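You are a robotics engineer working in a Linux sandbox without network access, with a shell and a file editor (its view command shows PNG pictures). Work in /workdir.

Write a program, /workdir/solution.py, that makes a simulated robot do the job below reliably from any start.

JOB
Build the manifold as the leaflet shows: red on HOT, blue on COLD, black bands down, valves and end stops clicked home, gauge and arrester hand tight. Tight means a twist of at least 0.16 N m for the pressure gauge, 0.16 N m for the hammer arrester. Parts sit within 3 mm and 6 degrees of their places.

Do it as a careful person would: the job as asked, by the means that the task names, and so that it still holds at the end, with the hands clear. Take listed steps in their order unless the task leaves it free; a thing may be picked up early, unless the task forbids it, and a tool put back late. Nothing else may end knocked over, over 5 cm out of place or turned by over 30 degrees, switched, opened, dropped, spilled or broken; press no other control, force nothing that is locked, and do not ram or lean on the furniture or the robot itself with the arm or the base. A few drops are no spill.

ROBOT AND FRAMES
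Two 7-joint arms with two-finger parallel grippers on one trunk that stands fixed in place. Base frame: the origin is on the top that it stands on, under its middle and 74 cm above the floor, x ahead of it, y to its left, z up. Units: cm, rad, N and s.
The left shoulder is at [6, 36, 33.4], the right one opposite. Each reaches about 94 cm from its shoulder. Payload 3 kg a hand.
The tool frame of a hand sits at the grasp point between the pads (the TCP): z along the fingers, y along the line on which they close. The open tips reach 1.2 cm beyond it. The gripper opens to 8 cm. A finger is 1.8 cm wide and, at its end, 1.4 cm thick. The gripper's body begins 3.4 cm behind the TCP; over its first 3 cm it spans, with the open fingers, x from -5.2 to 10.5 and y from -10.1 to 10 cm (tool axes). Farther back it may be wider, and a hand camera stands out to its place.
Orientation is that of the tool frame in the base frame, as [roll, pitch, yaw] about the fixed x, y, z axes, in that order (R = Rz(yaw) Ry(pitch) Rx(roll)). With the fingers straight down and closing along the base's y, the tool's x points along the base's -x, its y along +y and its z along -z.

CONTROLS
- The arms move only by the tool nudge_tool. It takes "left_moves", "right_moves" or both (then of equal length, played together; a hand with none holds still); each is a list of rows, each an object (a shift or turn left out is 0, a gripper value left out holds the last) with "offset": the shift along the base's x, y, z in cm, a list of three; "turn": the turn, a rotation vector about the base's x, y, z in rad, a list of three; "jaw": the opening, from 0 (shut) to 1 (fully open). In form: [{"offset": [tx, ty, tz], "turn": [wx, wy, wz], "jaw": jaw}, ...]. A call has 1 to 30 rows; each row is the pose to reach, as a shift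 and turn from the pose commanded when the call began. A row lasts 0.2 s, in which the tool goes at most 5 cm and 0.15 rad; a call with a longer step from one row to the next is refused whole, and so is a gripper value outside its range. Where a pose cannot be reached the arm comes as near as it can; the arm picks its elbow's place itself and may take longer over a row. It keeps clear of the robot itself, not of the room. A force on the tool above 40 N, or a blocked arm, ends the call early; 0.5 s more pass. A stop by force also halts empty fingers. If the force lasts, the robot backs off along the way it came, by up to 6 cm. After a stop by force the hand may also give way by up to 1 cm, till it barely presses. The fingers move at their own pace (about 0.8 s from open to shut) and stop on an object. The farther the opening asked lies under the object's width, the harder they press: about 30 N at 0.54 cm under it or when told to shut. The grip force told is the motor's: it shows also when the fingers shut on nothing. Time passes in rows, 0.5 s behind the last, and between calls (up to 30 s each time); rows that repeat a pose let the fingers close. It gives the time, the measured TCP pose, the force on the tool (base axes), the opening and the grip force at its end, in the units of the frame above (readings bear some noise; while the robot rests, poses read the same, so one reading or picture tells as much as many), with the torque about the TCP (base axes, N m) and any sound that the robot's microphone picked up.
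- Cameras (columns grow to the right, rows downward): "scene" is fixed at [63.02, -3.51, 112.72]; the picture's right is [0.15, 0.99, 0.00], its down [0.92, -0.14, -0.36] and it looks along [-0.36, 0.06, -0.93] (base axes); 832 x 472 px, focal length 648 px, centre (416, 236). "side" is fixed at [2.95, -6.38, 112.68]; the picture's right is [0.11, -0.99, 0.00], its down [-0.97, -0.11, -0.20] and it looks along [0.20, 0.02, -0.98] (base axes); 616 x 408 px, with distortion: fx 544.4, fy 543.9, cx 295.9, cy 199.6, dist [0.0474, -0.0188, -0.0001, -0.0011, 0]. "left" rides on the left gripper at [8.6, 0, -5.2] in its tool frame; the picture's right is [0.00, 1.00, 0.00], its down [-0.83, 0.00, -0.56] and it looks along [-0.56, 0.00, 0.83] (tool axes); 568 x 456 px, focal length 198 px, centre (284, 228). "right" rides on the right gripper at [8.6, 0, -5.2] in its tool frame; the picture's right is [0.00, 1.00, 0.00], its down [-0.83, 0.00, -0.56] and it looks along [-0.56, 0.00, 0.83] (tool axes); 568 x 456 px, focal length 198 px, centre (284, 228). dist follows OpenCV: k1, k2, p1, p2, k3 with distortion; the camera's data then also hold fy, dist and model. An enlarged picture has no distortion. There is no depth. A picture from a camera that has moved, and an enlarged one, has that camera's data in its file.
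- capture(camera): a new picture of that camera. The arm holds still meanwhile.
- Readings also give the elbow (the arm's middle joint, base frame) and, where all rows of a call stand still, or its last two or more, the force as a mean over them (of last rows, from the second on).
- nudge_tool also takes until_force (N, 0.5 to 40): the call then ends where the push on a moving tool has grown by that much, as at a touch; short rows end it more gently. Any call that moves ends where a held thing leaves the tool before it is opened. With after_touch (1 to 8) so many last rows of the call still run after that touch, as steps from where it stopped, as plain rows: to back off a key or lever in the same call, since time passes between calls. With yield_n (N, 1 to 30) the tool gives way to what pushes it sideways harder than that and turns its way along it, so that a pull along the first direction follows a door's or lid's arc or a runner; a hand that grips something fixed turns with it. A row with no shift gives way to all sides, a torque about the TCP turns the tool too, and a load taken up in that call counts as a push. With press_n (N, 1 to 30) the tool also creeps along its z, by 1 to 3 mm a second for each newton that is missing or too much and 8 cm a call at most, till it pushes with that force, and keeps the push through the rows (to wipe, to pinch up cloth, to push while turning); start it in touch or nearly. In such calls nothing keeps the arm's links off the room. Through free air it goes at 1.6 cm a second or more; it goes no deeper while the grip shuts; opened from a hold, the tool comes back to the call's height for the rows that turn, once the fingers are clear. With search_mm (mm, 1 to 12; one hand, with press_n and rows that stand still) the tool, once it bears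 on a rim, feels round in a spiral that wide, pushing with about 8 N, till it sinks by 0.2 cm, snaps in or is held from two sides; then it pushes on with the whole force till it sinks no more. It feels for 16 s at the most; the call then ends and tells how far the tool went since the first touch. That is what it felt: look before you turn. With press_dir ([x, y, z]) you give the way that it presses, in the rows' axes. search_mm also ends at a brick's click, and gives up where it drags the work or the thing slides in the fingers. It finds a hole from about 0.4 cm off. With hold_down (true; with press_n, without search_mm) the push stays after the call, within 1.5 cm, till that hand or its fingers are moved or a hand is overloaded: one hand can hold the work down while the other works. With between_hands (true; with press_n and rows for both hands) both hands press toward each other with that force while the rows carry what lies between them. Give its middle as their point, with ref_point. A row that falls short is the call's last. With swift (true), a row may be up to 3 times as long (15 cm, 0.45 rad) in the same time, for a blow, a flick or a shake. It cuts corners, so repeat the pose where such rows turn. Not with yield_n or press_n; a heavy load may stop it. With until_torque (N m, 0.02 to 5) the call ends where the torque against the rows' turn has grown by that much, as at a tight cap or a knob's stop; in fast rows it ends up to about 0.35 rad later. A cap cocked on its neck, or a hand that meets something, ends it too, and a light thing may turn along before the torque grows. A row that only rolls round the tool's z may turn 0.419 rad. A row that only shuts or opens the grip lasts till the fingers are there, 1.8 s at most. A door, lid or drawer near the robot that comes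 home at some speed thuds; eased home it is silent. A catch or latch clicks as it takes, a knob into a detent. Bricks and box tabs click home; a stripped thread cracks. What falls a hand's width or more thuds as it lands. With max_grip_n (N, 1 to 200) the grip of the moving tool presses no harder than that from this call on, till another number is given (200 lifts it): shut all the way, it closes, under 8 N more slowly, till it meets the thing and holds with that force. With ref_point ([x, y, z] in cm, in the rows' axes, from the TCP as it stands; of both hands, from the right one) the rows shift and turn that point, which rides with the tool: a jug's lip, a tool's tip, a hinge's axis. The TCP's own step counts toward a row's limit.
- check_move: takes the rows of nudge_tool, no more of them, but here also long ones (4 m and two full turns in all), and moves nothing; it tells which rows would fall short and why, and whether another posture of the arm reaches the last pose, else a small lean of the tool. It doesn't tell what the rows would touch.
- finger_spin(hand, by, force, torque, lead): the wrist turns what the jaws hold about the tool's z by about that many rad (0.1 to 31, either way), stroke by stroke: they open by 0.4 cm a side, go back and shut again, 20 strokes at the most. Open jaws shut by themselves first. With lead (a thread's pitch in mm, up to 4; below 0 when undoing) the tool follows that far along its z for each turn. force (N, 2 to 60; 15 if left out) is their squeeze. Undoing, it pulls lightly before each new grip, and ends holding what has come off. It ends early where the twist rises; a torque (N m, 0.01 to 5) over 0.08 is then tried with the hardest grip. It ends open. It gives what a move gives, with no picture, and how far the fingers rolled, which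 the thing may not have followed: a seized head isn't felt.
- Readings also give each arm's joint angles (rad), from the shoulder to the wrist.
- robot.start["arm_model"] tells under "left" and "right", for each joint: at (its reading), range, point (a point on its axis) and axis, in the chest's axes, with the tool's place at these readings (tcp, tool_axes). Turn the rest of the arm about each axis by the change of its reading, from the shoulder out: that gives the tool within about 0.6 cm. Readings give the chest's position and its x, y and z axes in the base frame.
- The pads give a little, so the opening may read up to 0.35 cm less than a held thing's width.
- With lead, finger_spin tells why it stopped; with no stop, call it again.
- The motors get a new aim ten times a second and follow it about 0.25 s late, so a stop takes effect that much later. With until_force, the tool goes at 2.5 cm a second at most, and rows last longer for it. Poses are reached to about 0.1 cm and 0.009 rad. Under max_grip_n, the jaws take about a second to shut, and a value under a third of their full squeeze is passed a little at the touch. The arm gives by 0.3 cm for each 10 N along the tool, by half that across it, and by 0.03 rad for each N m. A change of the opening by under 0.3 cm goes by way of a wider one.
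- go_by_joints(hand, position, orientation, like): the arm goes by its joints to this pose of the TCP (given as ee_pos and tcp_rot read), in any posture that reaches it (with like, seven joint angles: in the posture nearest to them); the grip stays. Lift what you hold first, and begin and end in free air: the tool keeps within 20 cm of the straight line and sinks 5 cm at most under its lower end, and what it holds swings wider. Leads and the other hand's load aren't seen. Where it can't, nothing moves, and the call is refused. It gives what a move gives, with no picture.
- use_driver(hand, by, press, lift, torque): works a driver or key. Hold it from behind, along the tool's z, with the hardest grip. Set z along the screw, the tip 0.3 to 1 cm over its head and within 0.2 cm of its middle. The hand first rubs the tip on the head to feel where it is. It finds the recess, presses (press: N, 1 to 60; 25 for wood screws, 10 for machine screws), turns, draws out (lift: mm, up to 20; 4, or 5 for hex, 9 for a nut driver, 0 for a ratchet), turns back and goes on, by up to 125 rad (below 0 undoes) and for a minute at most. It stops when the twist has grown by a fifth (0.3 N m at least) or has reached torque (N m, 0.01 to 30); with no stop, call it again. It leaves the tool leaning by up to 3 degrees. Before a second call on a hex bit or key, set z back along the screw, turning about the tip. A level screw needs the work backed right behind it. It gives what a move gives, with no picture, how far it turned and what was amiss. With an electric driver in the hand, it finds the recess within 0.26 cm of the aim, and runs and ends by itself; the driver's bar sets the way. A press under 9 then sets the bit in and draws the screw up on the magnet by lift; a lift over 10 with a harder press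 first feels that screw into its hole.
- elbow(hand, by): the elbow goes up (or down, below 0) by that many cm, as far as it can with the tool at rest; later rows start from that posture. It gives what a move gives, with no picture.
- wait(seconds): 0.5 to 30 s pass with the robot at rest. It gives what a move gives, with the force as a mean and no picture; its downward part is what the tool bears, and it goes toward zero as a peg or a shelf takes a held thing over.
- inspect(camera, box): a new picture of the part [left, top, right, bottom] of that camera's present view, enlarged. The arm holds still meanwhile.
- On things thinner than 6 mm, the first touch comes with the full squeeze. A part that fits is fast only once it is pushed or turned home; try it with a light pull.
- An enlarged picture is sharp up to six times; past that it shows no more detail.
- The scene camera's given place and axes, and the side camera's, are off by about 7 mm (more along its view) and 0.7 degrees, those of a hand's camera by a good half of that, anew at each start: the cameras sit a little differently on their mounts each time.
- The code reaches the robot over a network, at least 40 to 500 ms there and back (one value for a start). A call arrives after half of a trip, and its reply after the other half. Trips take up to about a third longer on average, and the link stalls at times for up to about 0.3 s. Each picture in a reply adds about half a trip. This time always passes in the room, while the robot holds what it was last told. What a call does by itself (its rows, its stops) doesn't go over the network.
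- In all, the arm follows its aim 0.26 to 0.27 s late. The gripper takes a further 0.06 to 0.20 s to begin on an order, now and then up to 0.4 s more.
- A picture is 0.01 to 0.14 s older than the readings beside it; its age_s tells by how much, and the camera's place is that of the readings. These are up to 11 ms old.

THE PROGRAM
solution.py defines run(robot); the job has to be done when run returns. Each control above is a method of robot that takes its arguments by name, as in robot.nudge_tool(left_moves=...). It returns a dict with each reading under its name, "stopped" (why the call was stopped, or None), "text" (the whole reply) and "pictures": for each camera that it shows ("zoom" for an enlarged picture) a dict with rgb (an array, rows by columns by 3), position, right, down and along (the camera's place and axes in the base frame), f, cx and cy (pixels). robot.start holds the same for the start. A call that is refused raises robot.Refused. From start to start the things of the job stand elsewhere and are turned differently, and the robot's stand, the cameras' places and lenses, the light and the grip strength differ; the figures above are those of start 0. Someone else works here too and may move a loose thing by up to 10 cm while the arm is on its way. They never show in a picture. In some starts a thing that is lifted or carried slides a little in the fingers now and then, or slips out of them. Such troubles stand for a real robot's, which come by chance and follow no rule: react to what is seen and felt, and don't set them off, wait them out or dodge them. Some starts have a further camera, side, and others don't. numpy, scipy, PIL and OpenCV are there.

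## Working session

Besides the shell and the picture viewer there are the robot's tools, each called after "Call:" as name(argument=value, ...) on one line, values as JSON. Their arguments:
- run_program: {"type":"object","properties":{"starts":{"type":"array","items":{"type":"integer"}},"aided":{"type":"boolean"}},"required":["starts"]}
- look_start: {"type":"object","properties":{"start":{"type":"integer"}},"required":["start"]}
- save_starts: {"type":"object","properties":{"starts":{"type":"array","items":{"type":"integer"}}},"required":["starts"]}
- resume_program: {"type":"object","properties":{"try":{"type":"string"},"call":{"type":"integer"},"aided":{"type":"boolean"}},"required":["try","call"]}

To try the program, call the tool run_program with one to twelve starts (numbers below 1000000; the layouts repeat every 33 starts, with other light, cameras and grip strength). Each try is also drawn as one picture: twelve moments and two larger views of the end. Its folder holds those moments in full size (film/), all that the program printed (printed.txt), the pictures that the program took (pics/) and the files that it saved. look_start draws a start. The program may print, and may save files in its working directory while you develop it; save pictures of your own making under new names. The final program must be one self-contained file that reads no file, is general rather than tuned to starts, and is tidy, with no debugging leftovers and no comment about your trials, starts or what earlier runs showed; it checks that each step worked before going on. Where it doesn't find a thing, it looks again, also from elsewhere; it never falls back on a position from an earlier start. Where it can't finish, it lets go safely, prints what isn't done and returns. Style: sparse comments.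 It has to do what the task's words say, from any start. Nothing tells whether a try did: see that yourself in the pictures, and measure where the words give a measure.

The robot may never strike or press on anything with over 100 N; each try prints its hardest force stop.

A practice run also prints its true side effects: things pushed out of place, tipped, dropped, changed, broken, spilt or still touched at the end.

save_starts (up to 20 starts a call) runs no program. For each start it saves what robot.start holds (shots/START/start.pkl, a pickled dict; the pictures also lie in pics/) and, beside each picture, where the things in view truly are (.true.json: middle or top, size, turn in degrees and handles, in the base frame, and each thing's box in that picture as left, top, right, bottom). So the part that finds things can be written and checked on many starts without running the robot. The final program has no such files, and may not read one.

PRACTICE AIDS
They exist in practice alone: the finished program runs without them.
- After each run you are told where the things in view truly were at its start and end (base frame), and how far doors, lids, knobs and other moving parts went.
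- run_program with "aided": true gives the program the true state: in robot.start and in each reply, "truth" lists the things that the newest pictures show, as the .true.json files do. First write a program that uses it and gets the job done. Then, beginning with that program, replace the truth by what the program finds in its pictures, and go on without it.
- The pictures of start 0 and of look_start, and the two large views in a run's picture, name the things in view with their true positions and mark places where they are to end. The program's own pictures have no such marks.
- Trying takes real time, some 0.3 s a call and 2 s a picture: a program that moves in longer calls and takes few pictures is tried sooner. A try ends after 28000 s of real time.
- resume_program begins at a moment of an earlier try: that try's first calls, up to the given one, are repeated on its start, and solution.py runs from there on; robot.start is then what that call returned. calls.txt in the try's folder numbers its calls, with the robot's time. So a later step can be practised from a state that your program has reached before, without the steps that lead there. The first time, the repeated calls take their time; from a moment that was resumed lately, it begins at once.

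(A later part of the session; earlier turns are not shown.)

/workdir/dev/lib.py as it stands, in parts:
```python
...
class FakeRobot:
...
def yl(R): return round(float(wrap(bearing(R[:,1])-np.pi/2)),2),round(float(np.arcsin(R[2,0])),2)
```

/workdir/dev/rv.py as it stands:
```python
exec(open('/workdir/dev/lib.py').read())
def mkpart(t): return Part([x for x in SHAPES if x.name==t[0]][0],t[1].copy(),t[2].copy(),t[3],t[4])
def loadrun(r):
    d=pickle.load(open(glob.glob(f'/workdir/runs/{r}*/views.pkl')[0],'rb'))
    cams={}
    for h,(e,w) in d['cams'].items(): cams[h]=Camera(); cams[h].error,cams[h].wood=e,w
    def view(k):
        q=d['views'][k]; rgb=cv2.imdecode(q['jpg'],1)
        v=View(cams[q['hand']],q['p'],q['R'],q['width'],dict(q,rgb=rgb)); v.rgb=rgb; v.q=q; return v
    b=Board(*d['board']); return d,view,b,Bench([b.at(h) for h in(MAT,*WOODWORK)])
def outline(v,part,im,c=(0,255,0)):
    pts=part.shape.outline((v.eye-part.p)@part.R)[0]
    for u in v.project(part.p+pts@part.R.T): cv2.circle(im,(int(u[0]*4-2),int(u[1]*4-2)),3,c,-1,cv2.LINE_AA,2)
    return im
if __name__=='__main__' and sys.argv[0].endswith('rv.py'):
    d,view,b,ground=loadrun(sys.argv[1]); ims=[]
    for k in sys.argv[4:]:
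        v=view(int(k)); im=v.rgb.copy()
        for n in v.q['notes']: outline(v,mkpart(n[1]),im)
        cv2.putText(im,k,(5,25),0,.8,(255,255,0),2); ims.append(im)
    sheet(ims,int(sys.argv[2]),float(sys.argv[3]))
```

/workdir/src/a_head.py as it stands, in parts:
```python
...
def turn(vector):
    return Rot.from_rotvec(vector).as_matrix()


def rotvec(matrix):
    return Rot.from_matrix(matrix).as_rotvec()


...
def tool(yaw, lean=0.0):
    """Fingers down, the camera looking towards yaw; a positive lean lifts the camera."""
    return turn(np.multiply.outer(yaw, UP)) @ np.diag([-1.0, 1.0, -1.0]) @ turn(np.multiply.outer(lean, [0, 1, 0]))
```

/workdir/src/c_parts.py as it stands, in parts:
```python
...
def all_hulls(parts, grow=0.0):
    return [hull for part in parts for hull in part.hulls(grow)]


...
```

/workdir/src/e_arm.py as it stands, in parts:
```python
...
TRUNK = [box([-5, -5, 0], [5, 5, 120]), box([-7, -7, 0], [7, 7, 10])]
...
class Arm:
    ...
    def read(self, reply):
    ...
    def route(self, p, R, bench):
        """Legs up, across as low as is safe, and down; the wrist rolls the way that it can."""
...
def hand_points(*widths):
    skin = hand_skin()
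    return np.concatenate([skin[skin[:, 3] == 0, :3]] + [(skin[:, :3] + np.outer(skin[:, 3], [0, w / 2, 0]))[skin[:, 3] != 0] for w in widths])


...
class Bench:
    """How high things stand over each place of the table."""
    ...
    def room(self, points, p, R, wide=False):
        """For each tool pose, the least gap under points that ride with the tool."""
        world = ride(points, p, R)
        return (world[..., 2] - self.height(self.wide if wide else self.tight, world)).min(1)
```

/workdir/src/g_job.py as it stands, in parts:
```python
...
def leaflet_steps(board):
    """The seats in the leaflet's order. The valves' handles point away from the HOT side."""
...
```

```bash
cd /workdir; grep -v "joints" runs/027_start15/printed.txt | cut -c1-190 | sed -n 1,175p
```

```text
[44 81 48] board 32.50,-1.48,0.00 -0.0006 0.22,-0.21,-0.25,-0.07,0.06,-0.42 0.59,0.18,-0.25,0.42,0.37,0.38
[105 169 111] search 32.50,-1.48,0.00 60 views 0 23 [1, 1, 6, 6, 6] missing []
[107 186 122] GRASP left gau(41.06,23.32,0.90 m0.79) y-1.13 l0.00 cost 0.9 open 6.2
[116 203 133]   held gau(0.02,-0.00,4.55 ax 0.00,-0.00,-1.00 m0.98) w 4.99
[123 209 140]   hold v26 True d -0.15,-0.00,0.08 -0.00,-0.42,0.00 m0.96 y-1.60 l-0.00
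[130 220 148]   SEARCH 27.70,12.87,12.60 0.90,-0.60,-0.30
[131 226 157]   stopped: stopped in row 11 (left hand): it sank and bears again, or is held from two sides; the commanded pose is now the measured one
[131 226 157]   start_in gauge on COLD True -0.04,0.00,0.43 F -1.03,0.38,7.61
[135 358 288]   stopped: the twist at the wrist rose to the torque asked for
[140 365 298]   tight True 27.68,12.79,11.62 0.01,0.03,-0.01,-0.01,0.00,0.00,0.02,-0.02,0.23,0.24,0.51,-0.02
[144 372 301] GRASP left arr(46.08,35.37,0.90 m0.76) y-0.79 l0.00 cost 0.1 open 4.0
[152 385 311]   held arr(-0.12,0.00,8.25 ax 0.01,-0.00,-1.00 m0.82) w 2.72
[158 392 316]   track -0.10,0.02,0.00 0.0015
[159 392 317]   hold v30 True d -0.16,0.01,0.11 -0.00,-1.10,-0.00 m0.86 y-1.43 l0.01
[162 397 321]   SEARCH 37.18,12.93,16.60 0.60,0.60,0.00
[163 404 331]   stopped: stopped in row 11 (left hand): it sank and bears again, or is held from two sides; the commanded pose is now the measured one
[163 404 331]   start_in arrester on HOT True 0.12,-0.02,0.46 F -0.56,-0.34,7.75
[167 537 465]   stopped: the twist at the wrist rose to the torque asked for
[172 544 474]   tight True 37.29,12.87,15.30 0.01,-0.01,0.01,0.00,0.01,0.01,0.03,-0.01,0.23,0.24,0.42,0.02
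[187 561 483]   track 0.05,0.01,0.00 -0.0008
[187 561 484] inspect v33 gauge on COLD True d -0.00,0.01,0.03 r 0.26,0.06,-0.00 m0.96
[187 561 484] inspect v33 arrester on HOT True d -0.02,-0.00,-0.03 r -0.44,-0.07,0.00 m0.88
[189 565 486] GRASP left rval(31.47,25.05,0.90 m0.73) y-1.13 l0.30 cost 1.4 open 3.7
[197 578 493]   held rval(-1.69,-0.00,5.38 ax 0.29,0.00,-0.96 m0.89) w 2.39
[203 586 501]   track -0.01,-0.06,0.00 -0.0048
[204 586 501]   hold v37 True d -0.04,0.01,-0.02 -0.18,-0.53,0.44 m0.92 y-1.09 l0.30
[207 592 508]   SEARCH 37.25,5.48,15.27 -0.30,-1.30,-0.90
[208 595 514]   stopped: stopped in row 11 (left hand): it sank and bears again, or is held from two sides; the commanded pose is now the measured one
[208 595 514]   start_in valve 1 on HOT True 0.10,-0.03,0.67 F 0.37,1.01,4.78
[215 605 531]   heard snap
[215 605 531]   unload from -0.46,-0.30,16.54 foot 37.41,5.35,7.58
[226 619 555] GRASP left rval(33.21,38.41,0.90 m0.76) y1.13 l0.45 cost 2.5 open 3.7
[235 636 565]   held rval(-2.51,-0.00,5.06 ax 0.44,-0.00,-0.90 m0.97) w 2.37
[237 638 568]   cannot follow left 37.28,-1.55,13.33 y2.55 l0.45 roll -1.97 ['row 3, 4, 5 (row 3: joint 7 at its end (1 is at the shoulder); short by 1.9 cm and 0.367 rad; another posture ']
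[237 638 568]   start_in valve 2 on HOT False -3.98,39.87,-3.81 F -0.26,-0.05,0.51
[237 638 568] set_down
[242 652 588]   hold v40 True d -0.10,0.00,0.25 -0.03,0.64,-0.01 m0.97 y-0.79 l0.45
[245 658 593]   unload from 0.45,-0.61,1.25 foot 34.64,40.00,0.70
[248 662 597]   put rval(34.52,40.01,0.90 m0.97) y-0.79 l0.44
[249 662 600] GRASP left rval(34.52,40.01,0.90 m0.97) y0.96 l0.30 cost 1.4 open 3.7
[258 680 609]   held rval(-1.56,0.00,5.33 ax 0.30,-0.00,-0.96 m0.98) w 2.35
[265 692 621]   track -0.00,0.08,0.00 -0.0013
[266 692 623]   hold v44 True d 0.03,0.00,-0.05 0.01,-1.23,0.00 m0.92 y-2.00 l0.30
[269 697 631]   SEARCH 37.13,-1.61,15.16 0.90,-0.20,-1.20
[270 701 637]   stopped: stopped in row 11 (left hand): it sank and bears again, or is held from two sides; the commanded pose is now the measured one
[270 701 637]   start_in valve 2 on HOT True 0.01,-0.02,0.82 F 0.75,-0.15,4.91
[277 710 654]   heard snap
[277 710 654]   unload from -0.62,0.78,16.10 foot 37.26,-1.53,7.81
[288 724 678] GRASP left rval(23.96,39.01,0.90 m0.65) y-0.61 l0.75 cost 4.2 open 3.7
[297 741 688]   held rval(-3.84,-0.00,4.10 ax 0.69,-0.00,-0.73 m0.89) w 2.39
[303 750 698]   track 0.06,0.00,0.00 -0.0005
[304 750 699]   hold v48 True d -0.01,0.00,-0.03 0.09,-0.17,-0.14 m0.68 y-0.62 l0.76
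[311 762 717]   start_in valve 3 on HOT True -0.01,0.01,1.65 F -0.14,0.00,-0.52
[321 775 743]   heard snap
[321 775 743]   unload from -0.67,1.21,14.25 foot 37.31,-8.45,7.81
[334 793 763]   cannot follow left 37.30,-1.44,24.00 y0.35 l0.00 roll 2.01 ['row 3, 4, 5 (row 3: joint 2, 7 at its end (1 is at the shoulder); short by 0.3 cm and 0.541 rad; another postu'] 
[342 803 769]   track -0.05,0.02,0.00 0.0017
[342 803 770] inspect v51 valve 1 on HOT True d 0.03,-0.04,-0.02 r 1.04,1.01,1.04 m0.85 | T 0.05,-0.06,0.02 y-90 t1
[342 803 770] inspect v51 valve 2 on HOT True d -0.03,-0.06,0.06 r 1.55,-0.66,-3.48 m0.80 | T -0.07,-0.06,0.12 y-92 t2
[342 803 770] inspect v51 valve 3 on HOT True d 0.02,0.05,0.06 r 0.08,0.50,-1.81 m0.85 | T 0.01,0.04,0.02 y-91 t0
[344 807 772]   cannot follow left 31.50,32.02,6.52 y-0.09 l0.45 roll 0.84 ['row 3, 4, 5 (row 3: joint 2, 7 at its end (1 is at the shoulder); short by 6.5 cm and 1.623 rad; another postu'] 
[345 807 773]   cannot follow left 31.50,32.02,6.52 y0.00 l0.45 roll 0.91 ['row 3, 4, 5 (row 3: joint 2, 7 at its end (1 is at the shoulder); short by 6.3 cm and 1.553 rad; another postu'] 0
[346 807 774]   cannot follow left 31.50,32.02,6.46 y-0.17 l0.30 roll 0.77 ['row 3, 4, 5 (row 3: joint 2, 7 at its end (1 is at the shoulder); short by 6.5 cm and 1.623 rad; another postu'] 
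[347 807 774]   cannot follow left 31.50,32.02,6.52 y0.09 l0.45 roll 0.98 ['row 3, 4, 5 (row 3: joint 2, 7 at its end (1 is at the shoulder); short by 6.2 cm and 1.484 rad; another postu'] 0
[348 807 775]   cannot follow left 31.50,32.02,6.46 y-0.09 l0.30 roll 0.84 ['row 3, 4, 5 (row 3: joint 2, 7 at its end (1 is at the shoulder); short by 6.4 cm and 1.571 rad; another postu'] 
[349 807 776]   cannot follow left 31.50,32.02,6.52 y0.17 l0.45 roll 1.06 ['row 3, 4, 5 (row 3: joint 2, 7 at its end (1 is at the shoulder); short by 6.1 cm and 1.431 rad; another postu'] 0
[350 807 777]   cannot follow left 31.50,32.02,6.52 y0.26 l0.45 roll 1.13 ['row 3, 4, 5 (row 3: joint 2, 7 at its end (1 is at the shoulder); short by 5.9 cm and 1.344 rad; another postu'] 0
[351 807 777]   cannot follow left 31.50,32.02,6.52 y0.35 l0.45 roll 1.20 ['row 3, 4, 5 (row 3: joint 2, 7 at its end (1 is at the shoulder); short by 5.6 cm and 1.292 rad; another postu'] 0
[352 807 778]   cannot follow left 31.50,32.02,6.46 y0.00 l0.30 roll 0.92 ['row 3, 4, 5 (row 3: joint 2, 7 at its end (1 is at the shoulder); short by 6.2 cm and 1.501 rad; another postu'] 0
[353 807 779]   cannot follow left 31.50,32.02,6.52 y0.44 l0.45 roll 1.27 ["row 3, 4, 5 (row 3: the arm would meet the robot's body; short by 6.1 cm and 1.379 rad; another posture of the"] 0
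[354 807 779] GRASP left bval(31.49,32.03,0.90 m0.80) y-1.13 l0.60 cost 1.9 open 3.7
[364 827 789]   held bval(-3.13,0.00,4.65 ax 0.56,-0.00,-0.83 m0.91) w 2.36
[371 834 796]   hold v55 True d -0.02,0.01,0.10 0.75,-0.18,-1.20 m0.92 y-1.12 l0.59
[378 846 813]   start_in valve 1 on COLD True 0.04,0.01,1.58 F 1.04,0.31,0.73
[387 858 836]   heard snap
[387 858 836]   unload from 0.41,1.27,14.17 foot 27.73,5.55,7.74
[400 878 860] GRASP left bval(24.06,25.07,0.90 m0.66) y-0.87 l0.60 cost 2.7 open 3.7
[409 893 869]   held bval(-3.23,0.00,4.63 ax 0.56,-0.00,-0.83 m0.93) w 2.32
[416 901 880]   hold v59 True d -0.00,0.00,0.06 -0.57,-0.03,0.78 m0.85 y-0.86 l0.59
[419 908 889]   start_in valve 2 on COLD True 0.09,-0.09,1.53 F -1.18,-0.17,2.26
[429 922 916]   heard snap
[429 922 916]   unload from -0.22,-1.18,13.91 foot 27.79,-1.54,7.75
[440 936 939] GRASP left bval(23.98,32.03,0.90 m0.73) y-0.44 l0.60 cost 3.5 open 3.7
[448 950 947]   held bval(-3.21,0.00,4.63 ax 0.57,-0.00,-0.82 m0.95) w 2.36
[455 958 956]   hold v63 True d -0.01,0.00,0.07 0.51,-0.24,-0.81 m0.90 y-0.45 l0.60
[457 963 962]   SEARCH 27.73,-8.48,15.41 -0.10,-0.20,-0.90
[458 967 968]   stopped: stopped in row 11 (left hand): it sank and bears again, or is held from two sides; the commanded pose is now the measured one
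[458 967 968]   start_in valve 3 on COLD True 0.01,-0.01,0.73 F -0.33,0.29,5.96
[464 975 982]   heard snap
[464 975 982]   unload from 0.41,0.75,14.46 foot 27.73,-8.49,7.72
[483 997 1009]   cannot follow left 27.67,-1.46,28.00 y2.44 l0.00 roll -2.01 ["row 3, 4, 5 (row 3: the arm would meet the robot's body; short by 0.3 cm and 0.628 rad; another posture of the"
[487 1001 1013]   track 0.03,-0.03,0.00 0.0021
[487 1001 1013] inspect v66 valve 1 on COLD True d -0.00,-0.01,0.13 r -0.01,0.05,-0.79 m0.77 | T 0.01,0.08,0.02 y-90 t0
[487 1001 1013] inspect v66 valve 2 on COLD True d 0.03,-0.04,0.10 r 0.85,0.53,-1.82 m0.73 | T 0.00,-0.02,0.02 y-93 t2
[487 1001 1013] inspect v66 valve 3 on COLD True d 0.00,0.03,0.09 r -0.01,0.39,-0.61 m0.76 | T -0.01,0.08,0.02 y-92 t1
[491 1011 1019] GRASP right rris(44.99,-34.53,0.90 m0.88) y-0.79 l0.00 cost 0.8 open 2.5
[499 1024 1028]   held rris(0.01,0.00,6.79 ax 0.00,-0.00,-1.00 m0.97) w 1.17
[505 1033 1037]   hold v69 True d -0.05,0.01,0.03 -0.05,-0.37,-0.00 m1.00 y0.14 l0.00
[512 1044 1046]   start_in riser 1 on HOT True 0.06,-0.07,1.53 F -0.54,0.74,-0.05
[523 1059 1071]   unload from -1.26,-1.03,13.21 foot 37.32,5.60,11.81
[533 1076 1091] GRASP right rris(37.50,-20.48,0.90 m0.91) y-0.52 l0.00 cost 0.0 open 2.5
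[541 1090 1100]   held rris(0.02,-0.00,6.65 ax -0.00,0.00,-1.00 m0.97) w 1.21
[547 1096 1106]   hold v72 True d -0.05,-0.02,0.04 0.05,-0.54,0.00 m1.00 y0.06 l-0.00
[554 1108 1116]   start_in riser 2 on HOT True -0.08,-0.13,1.14 F 0.22,1.19,0.15
[562 1119 1133]   unload from -0.49,-0.30,11.93 foot 37.33,-1.43,11.88
[572 1137 1155] GRASP right rris(37.52,-34.45,0.90 m0.81) y-0.79 l0.15 cost 0.5 open 2.5
[580 1150 1163]   held rris(-0.95,0.00,6.62 ax 0.15,-0.00,-0.99 m0.93) w 1.18
[586 1157 1170]   hold v75 True d 0.04,-0.01,0.11 0.03,0.39,0.00 m1.00 y-0.11 l0.15
[593 1168 1177]   start_in riser 3 on HOT True 0.07,0.08,1.53 F 0.15,-0.61,-0.33
[603 1182 1195]   unload from -2.01,-0.38,9.46 foot 37.38,-8.44,11.82
[624 1210 1215] inspect v78 riser 1 on HOT True d -0.06,-0.07,-0.02 r 0.03,-0.36,0.00 m1.00 | T 0.01,-0.03,0.05 y-36 t0
[624 1210 1215] inspect v78 riser 2 on HOT True d -0.05,0.04,-0.09 r -0.17,0.47,-0.00 m0.97 | T 0.00,0.07,0.05 y-57 t0
[624 1210 1215] inspect v78 riser 3 on HOT True d 0.08,0.01,-0.12 r 0.25,0.46,0.00 m0.95 | T 0.09,-0.03,0.05 y-52 t1
[626 1214 1218] GRASP right bris(45.01,-27.50,0.90 m0.89) y-0.52 l0.00 cost 0.5 open 2.5
[634 1228 1225]   held bris(-0.02,-0.00,6.66 ax -0.00,0.00,-1.00 m1.00) w 1.21
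[640 1236 1232]   hold v81 True d -0.00,-0.01,0.01 0.03,-0.56,0.00 m0.86 y0.32 l0.00
[647 1248 1239]   start_in riser 1 on COLD True -0.01,-0.02,1.13 F -0.31,-0.06,-0.39
[654 1257 1249]   unload from -1.10,-1.09,8.81 foot 27.77,5.60,11.91
[662 1272 1261] GRASP right bris(45.01,-20.48,0.90 m0.92) y-0.44 l0.00 cost 0.0 open 2.5
[670 1285 1269]   held bris(0.01,-0.00,6.65 ax 0.00,-0.00,-1.00 m0.98) w 1.2
[676 1293 1275]   hold v84 True d -0.01,-0.01,0.06 0.01,0.23,-0.00 m0.92 y0.23 l0.00
[683 1305 1284]   start_in riser 2 on COLD True -0.02,-0.11,1.08 F 0.24,0.89,0.11
[690 1314 1298]   unload from -1.52,-0.71,8.43 foot 27.71,-1.51,11.86
[695 1320 1305] GRASP right bris(37.55,-27.48,0.90 m0.94) y-0.52 l0.00 cost 0.3 open 2.5
[704 1335 1314]   held bris(0.03,0.00,6.78 ax -0.00,-0.00,-1.00 m0.99) w 1.22
[710 1342 1320]   hold v87 True d 0.03,0.00,0.02 -0.02,-0.10,-0.00 m0.89 y0.14 l-0.00
[713 1348 1325]   start_in riser 3 on COLD True 0.07,0.08,1.14 F -0.69,-0.10,0.39
[721 1359 1339]   unload from -1.41,-0.22,11.71 foot 27.80,-8.39,11.81
[737 1378 1353] inspect v90 riser 1 on COLD True d 0.14,0.03,-0.00 r -0.64,-0.09,0.00 m1.00 | T 0.01,0.08,0.05 y-41 t0
[737 1378 1353] inspect v90 riser 2 on COLD True d 0.09,-0.05,0.09 r -0.45,0.63,0.00 m0.98 | T 0.00,-0.02,0.05 y-52 t1
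[737 1378 1353] inspect v90 riser 3 on COLD True d 0.12,-0.04,-0.09 r -0.16,0.57,-0.00 m0.85 | T 0.09,-0.02,0.05 y-52 t1
[742 1387 1359] GRASP right end(31.20,-25.68,0.90 m0.78) y-0.35 l0.30 cost 1.6 open 3.5
[750 1401 1367]   held end(-0.54,-0.00,1.65 ax 0.29,-0.00,-0.96 m0.91) w 2.22
[756 1408 1375]   hold v93 True d -0.18,-0.00,0.11 0.00,-2.07,0.00 m1.00 y0.06 l0.30
[760 1416 1382]   start_in end stop 1 on HOT True -0.08,-0.18,1.12 F -0.30,0.13,0.09
[767 1426 1397]   heard snap
[767 1426 1397]   unload from 1.56,-0.32,3.20 foot 37.36,5.52,17.66
[777 1439 1419] GRASP right end(41.19,-37.42,0.90 m0.79) y-0.09 l0.00 cost 1.6 open 3.5
[785 1454 1427]   held end(0.05,0.00,1.74 ax -0.00,-0.00,-1.00 m0.88) w 2.21
[791 1462 1438]   hold v96 True d -0.18,-0.00,0.11 -0.00,0.65,0.00 m0.78 y0.58 l0.00
[798 1474 1451]   start_in end stop 2 on HOT True 0.13,0.07,1.02 F -0.15,0.17,0.09
[805 1483 1466]   heard snap
[805 1483 1466]   unload from -0.99,-0.21,6.94 foot 37.43,-1.31,17.73
[812 1495 1478] GRASP right end(24.50,-41.36,0.90 m0.72) y-0.52 l0.60 cost 2.2 open 3.5
[820 1509 1486]   held end(-0.97,-0.00,1.50 ax 0.56,-0.00,-0.83 m0.83) w 2.18
[826 1516 1495]   hold v99 True d -0.35,-0.00,0.24 0.00,-0.03,0.00 m0.86 y-0.12 l0.59
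[833 1528 1507]   start_in end stop 3 on HOT True 0.14,0.00,0.95 F 0.12,0.16,-0.24
[841 1539 1527]   heard snap
[841 1539 1527]   unload from -0.92,-0.70,6.51 foot 37.51,-8.45,17.46
[849 1552 1540] GRASP left end(21.92,-17.43,0.90 m0.77) y-1.57 l0.15 cost 2.4 open 3.5
[858 1569 1551]   held end(-0.27,-0.00,1.70 ax 0.15,-0.00,-0.99 m0.96) w 2.2
[864 1577 1562]   hold v102 True d -0.12,0.01,0.01 -0.00,0.10,-0.00 m0.97 y-1.78 l0.15
[866 1582 1568]   start_in end stop 1 on COLD True 0.21,0.03,0.98 F 0.13,-0.27,-0.09
[872 1590 1583]   heard snap
[872 1590 1583]   unload from -1.89,-1.02,3.17 foot 27.80,5.52,17.82
[883 1606 1602] GRASP right end(23.80,-28.37,0.90 m0.79) y0.17 l0.60 cost 2.6 open 3.5
[891 1620 1610]   held end(-0.99,-0.00,1.45 ax 0.57,0.00,-0.82 m1.00) w 2.23
[897 1628 1619]   hold v105 True d -0.01,0.00,-0.03 0.00,-0.04,0.00 m0.86 y-0.47 l0.61
[903 1638 1628]   start_in end stop 2 on COLD True 0.20,0.02,1.15 F 0.11,-0.03,0.16
[909 1647 1640]   heard snap
[909 1647 1640]   unload from -0.48,-0.56,4.40 foot 27.85,-1.51,17.87
[914 1653 1649] GRASP right end(45.06,-16.92,0.90 m0.82) y-1.75 l0.45 cost 4.8 open 3.5
[915 1656 1651]   stopped: stopped in row 7 (right hand): the force on the tool passed its limit at 43 N (the readings are from after the stop); the commanded pose is now the me
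end stop 3 on COLD: the right arm was stopped on its way: stopped in row 7 (right hand): the force on the tool passed its limit at 43 N (the readings are from after the stop); the commanded 
[931 1677 1664] search 38.33,-11.42,2.00 14 views 106 3 [0, 0, 0, 0, 1] end(45.09,-16.92,0.90 m0.83) missing []
[933 1681 1667] GRASP right end(45.09,-16.92,0.90 m0.83) y-1.57 l0.00 cost 6.3 open 5.9
[941 1695 1680]   held end(-0.03,0.00,1.70 ax 0.00,-0.00,-1.00 m0.95) w 2.23
[948 1705 1693]   hold v111 True d -0.03,0.00,0.00 -0.00,-0.61,-0.00 m0.94 y0.14 l0.01
[955 1717 1705]   start_in end stop 3 on COLD True 0.09,-0.08,1.19 F 0.39,0.11,0.63
[962 1726 1720]   heard snap
[962 1726 1720]   unload from -1.14,0.94,6.58 foot 27.93,-8.47,17.86
[982 1754 1747] inspect v114 end stop 1 on HOT True d -0.04,0.00,-0.15 r 0.04,-0.13,-0.00 m0.92
[982 1754 1747] inspect v114 end stop 2 on HOT True d -0.01,0.00,-0.08 r -0.04,-0.41,0.00 m0.81
[982 1754 1747] inspect v114 end stop 3 on HOT False None | T 0.09,0.77,-0.00 y177 t6
[982 1754 1747] inspect v114 end stop 1 on COLD True d 0.12,0.08,-0.05 r 0.00,0.11,0.00 m0.97 | T 0.11,0.08,0.10 y-89 t0
```

```bash
cd /workdir; sed -n '910,918p' runs/027_start15/calls.txt | cut -c1-400; grep "joints" runs/027_start15/printed.txt | cut -c1-120 | head -20; ls runs/027_start15/film
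```

```text
910 1648.0 s nudge_tool
911 1649.3 s nudge_tool
912 1650.9 s nudge_tool
913 1652.7 s nudge_tool
914 1654.2 s check_move
915 1656.3 s nudge_tool
916 1658.1 s nudge_tool
917 1659.7 s nudge_tool
918 1660.0 s check_move
[43 81 45]   joints right -0.63,-0.84,1.38,2.50,0.96,1.10,2.05 37.16,-5.48,21.98 y-1.97 l0.00 roll -1.96
[60 111 64]   joints right -0.90,-0.87,1.14,2.67,0.88,1.13,2.01 42.45,-27.48,23.96 y-2.44 l-0.00 roll -1.89
[69 123 72]   joints right -0.26,-0.50,1.23,2.44,0.53,1.42,-0.10 22.66,-3.43,23.98 y0.70 l0.45 roll 0.43
[77 131 77]   joints right -1.14,-0.51,1.70,2.19,0.62,0.97,0.55 49.43,-4.46,23.97 y-0.35 l-0.01 roll -0.20
[83 139 82]   joints right -1.00,-1.06,1.42,2.11,1.06,1.43,2.08 45.58,-0.49,27.97 y-2.05 l0.00 roll -2.00
[357 817 782]   joints left -0.39,-0.13,0.89,2.77,-0.31,0.97,-0.42 33.39,27.85,13.16 y-1.14 l0.60 roll 0.08
[369 834 795]   joints left -0.15,0.20,1.15,2.37,-0.24,1.30,0.05 27.67,5.58,17.47 y-1.12 l0.59 roll 0.63
[402 883 862]   joints left -0.26,-0.17,0.97,2.78,0.02,1.06,-0.23 27.00,21.70,13.03 y-0.88 l0.61 roll 0.56
[414 901 877]   joints left -0.01,0.44,1.06,2.16,-0.24,1.36,0.39 27.72,-1.21,17.54 y-0.86 l0.59 roll 0.96
[442 941 941]   joints left -0.50,-0.24,0.87,2.85,0.12,1.06,-0.23 28.15,30.08,12.99 y-0.43 l0.60 roll 0.65
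[453 958 954]   joints left 0.07,0.59,1.01,2.02,-0.14,1.29,0.75 27.72,-8.21,17.39 y-0.45 l0.60 roll 1.41
[477 993 1005]   joints left 0.13,-0.63,0.98,2.68,0.65,0.96,0.59 23.70,2.51,23.93 y-0.00 l0.00 roll 1.87
[481 997 1007]   joints left 0.09,-0.61,0.99,2.54,0.59,1.05,0.67 23.71,-1.54,28.04 y-0.00 l-0.00 roll 1.91
[493 1015 1020]   joints right -0.96,-0.24,1.06,2.74,0.41,0.55,0.53 44.97,-34.52,15.62 y-0.78 l0.00 roll -0.03
[504 1033 1036]   joints right -0.84,-0.36,1.74,2.27,0.49,0.87,0.43 37.46,5.34,22.39 y0.14 l0.00 roll 0.01
[535 1080 1093]   joints right -0.43,-0.38,1.02,2.84,0.60,0.59,0.56 37.59,-20.46,15.49 y-0.52 l0.00 roll -0.19
[546 1096 1106]   joints right -0.55,-0.41,1.38,2.45,0.54,0.85,0.38 37.26,-1.71,22.31 y0.06 l-0.00 roll 0.01
[585 1157 1169]   joints right -0.31,-0.31,1.00,2.54,0.45,0.94,0.47 37.40,-8.45,22.30 y-0.11 l0.15 roll -0.00
[623 1210 1214]   joints right 0.01,-0.50,0.81,2.57,0.43,0.98,-0.19 33.35,-5.39,28.02 y0.70 l-0.00 roll 0.64
[628 1218 1220]   joints right -0.66,-0.16,0.92,2.72,0.25,0.53,0.56 44.94,-27.43,15.57 y-0.52 l0.00 roll 0.05
00_0s.png
01_42s.png
02_94s.png
03_137s.png
04_257s.png
05_433s.png
06_704s.png
07_967s.png
08_1195s.png
09_1397s.png
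10_1718s.png
11_1915s.png
```

View /workdir/runs/027_start15/film.png

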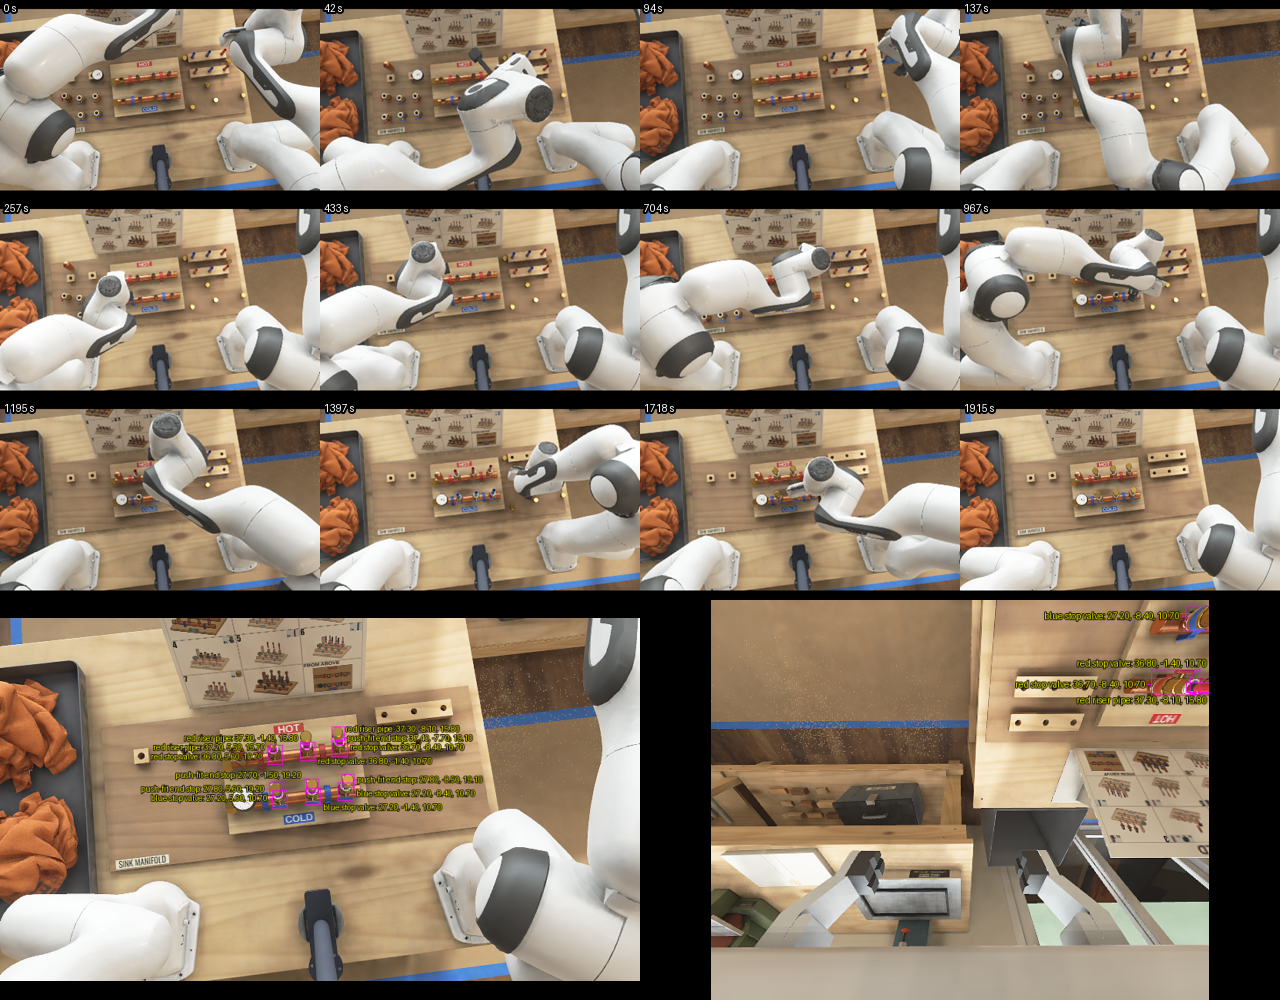

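```bash
cd /workdir; cat > /tmp/t.py <<'EOF'
exec(open('/workdir/dev/rv.py').read())
m=FakeRobot.start['arm_model']
for h in m:
    if h in('left','right'): print(h,np.array(m[h]['range']).T,np.array(m[h]['axis']).round(1).tolist(),m[h]['at'])
d,view,b,ground=loadrun('027')
for k in (105,106): q=d['views'][k]; print(k,q['p'],yl(q['R']),q['width'])
EOF
python3 /tmp/t.py; grep -n "^\[9[01]" runs/027_start15/printed.txt | cut -c1-330; cat dev/kin.py | head -40
```

```text
left [[-2.862 -1.728 -2.862  0.105 -2.862 -0.576 -3.648]
 [ 2.862  1.728  2.862  3.037  2.862  3.124  2.077]] [[0.0, 0.0, -1.0], [0.6, 0.8, 0.0], [-0.3, 0.2, -0.9], [0.6, 0.8, -0.0], [-0.7, 0.6, 0.4], [0.7, 0.8, -0.0], [0.0, 0.0, 1.0]] [0.67597, 0.32673, 0.03229, 1.67063, -0.01134, 1.14441, 0.71105]
right [[-2.862 -1.728 -2.862  0.105 -2.862 -0.576 -3.648]
 [ 2.862  1.728  2.862  3.037  2.862  3.124  2.077]] [[0.0, 0.0, 1.0], [-0.0, 1.0, 0.0], [0.3, 0.0, 1.0], [0.0, 1.0, -0.0], [0.9, -0.0, -0.4], [0.0, 1.0, -0.0], [0.0, -0.0, -1.0]] [0.00995, 0.27367, -0.011, 1.74777, 0.00314, 1.12015, -0.00209]
105 [27.94 -1.58 23.43] (-0.47, 0.61) 2.23
106 [ 42.29 -15.47  23.94] (1.74, -0.0) 7.98
189:[903 1638 1628]   start_in end stop 2 on COLD True 0.20,0.02,1.15 F 0.11,-0.03,0.16
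190:[909 1647 1640]   heard snap
191:[909 1647 1640]   unload from -0.48,-0.56,4.40 foot 27.85,-1.51,17.87
192:[914 1653 1649] GRASP right end(45.06,-16.92,0.90 m0.82) y-1.75 l0.45 cost 4.8 open 3.5
193:[915 1656 1651]   stopped: stopped in row 7 (right hand): the force on the tool passed its limit at 43 N (the readings are from after the stop); the commanded pose is now the me
class Chain:
    def __init__(s, model, origin):
        s.at=np.array(model['at']); s.lo,s.hi=np.array(model['range']).T
        s.pt=np.array(model['point'])+origin; s.ax=np.array(model['axis']); s.ax/=np.linalg.norm(s.ax,axis=1)[:,None]
        s.tcp=np.array(model['tcp'])+origin; s.R=np.array(model['tool_axes']).T
    def fk(s,q):
        n=len(q); R=np.tile(np.eye(3),(n,1,1)); t=np.zeros((n,3)); P=[];A=[]
        for j in range(7):
            p=R@s.pt[j]+t; a=R@s.ax[j]; P.append(p);A.append(a)
            Q=Rot.from_rotvec(a*(q[:,j]-s.at[j])[:,None]).as_matrix()
            R=Q@R; t=np.einsum('nij,nj->ni',Q,t-p)+p
        return R@s.tcp+t,R@s.R,np.stack(P,1),np.stack(A,1)
    def ik(s,p,R,q,it=40,m=0.06):
        q=np.array(q,float)
        for i in range(it):
            t,Q,P,A=s.fk(q)
            e=np.c_[(p-t)/20,Rot.from_matrix(R@Q.transpose(0,2,1)).as_rotvec()]
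            J=np.concatenate([np.cross(A,t[:,None]-P)/20,A],2).transpose(0,2,1)
            for k in range(2):
                d=np.einsum('nij,ni->nj',J,np.linalg.solve(J@J.transpose(0,2,1)+0.003*np.eye(6),e[...,None])[...,0])
                if k==0: J=J*~(((q<=s.lo+m)&(d<0))|((q>=s.hi-m)&(d>0)))[:,None,:]
            q=np.clip(q+d*np.minimum(1,0.4/(abs(d).max(1,keepdims=True)+1e-9)),s.lo+m,s.hi-m)
        return q,np.linalg.norm(e,axis=1)<0.005
def grasp(yaw,lean): return down(yaw)*Rot.from_rotvec([0,lean,0])
```

```bash
cd /workdir; cat > /tmp/t.py <<'EOF'
exec(open('/workdir/dev/rv.py').read())
d,view,b,ground=loadrun('027')
steps=leaflet_steps(b); parts=[s.goal for st in steps for s in st][:-1]
B=Bench(TRUNK+d['fixed']+all_hulls(parts))
a=Arm(FakeRobot,'right'); a.R=tool(-.47,.61); a.p=np.array([27.9,-1.5,19.4])-8*a.R[:,2]; a.width=3.5
R=tool(-1.75,.45); p=np.array([45.06,-16.92,2.65])-8*R[:,2]
legs=a.route(p,R,B); print(a.p,[(l[0],yl(l[1])) for l in legs])
(p0,R0),(p1,R1)=legs[0],legs[-2]
for t in np.linspace(0,1,11):
    P=(p0+t*(p1-p0))[None]; Q=(turn(t*rotvec(R1@R0.T))@R0)[None]
    print('%.1f'%t,P,B.room(hand_points(8.),P,Q,wide=True),B.room(hand_points(8.),P,Q),B.room(hand_points(3.5),P,Q,wide=True),B.room(hand_points(3.5),P,Q))
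EOF
python3 /tmp/t.py
```

```text
[31.986 -3.576 25.957] [(array([31.986, -3.576, 25.957]), (-0.47, 0.61)), (array([ 44.44 , -20.344,  14.   ]), (-1.75, 0.45)), (array([ 44.44 , -20.344,   9.854]), (-1.75, 0.45))]
0.0 [[31.986 -3.576 25.957]] [4.938] [5.358] [5.358] [5.358]
0.1 [[33.231 -5.252 24.761]] [2.863] [2.863] [3.084] [4.248]
0.2 [[34.477 -6.929 23.566]] [1.628] [1.828] [3.005] [4.685]
0.3 [[35.722 -8.606 22.37 ]] [4.372] [4.572] [0.455] [0.476]
0.4 [[ 36.968 -10.283  21.174]] [4.322] [4.736] [-0.748] [-0.713]
0.5 [[ 38.213 -11.96   19.979]] [4.307] [5.018] [-0.998] [5.018]
0.6 [[ 39.458 -13.637  18.783]] [4.525] [5.243] [4.525] [5.243]
0.7 [[ 40.704 -15.313  17.587]] [4.008] [4.705] [4.008] [4.705]
0.8 [[ 41.949 -16.99   16.391]] [12.179] [13.361] [12.067] [13.331]
0.9 [[ 43.194 -18.667  15.196]] [10.874] [10.882] [10.89] [10.89]
1.0 [[ 44.44  -20.344  14.   ]] [9.728] [9.728] [9.728] [9.728]
```

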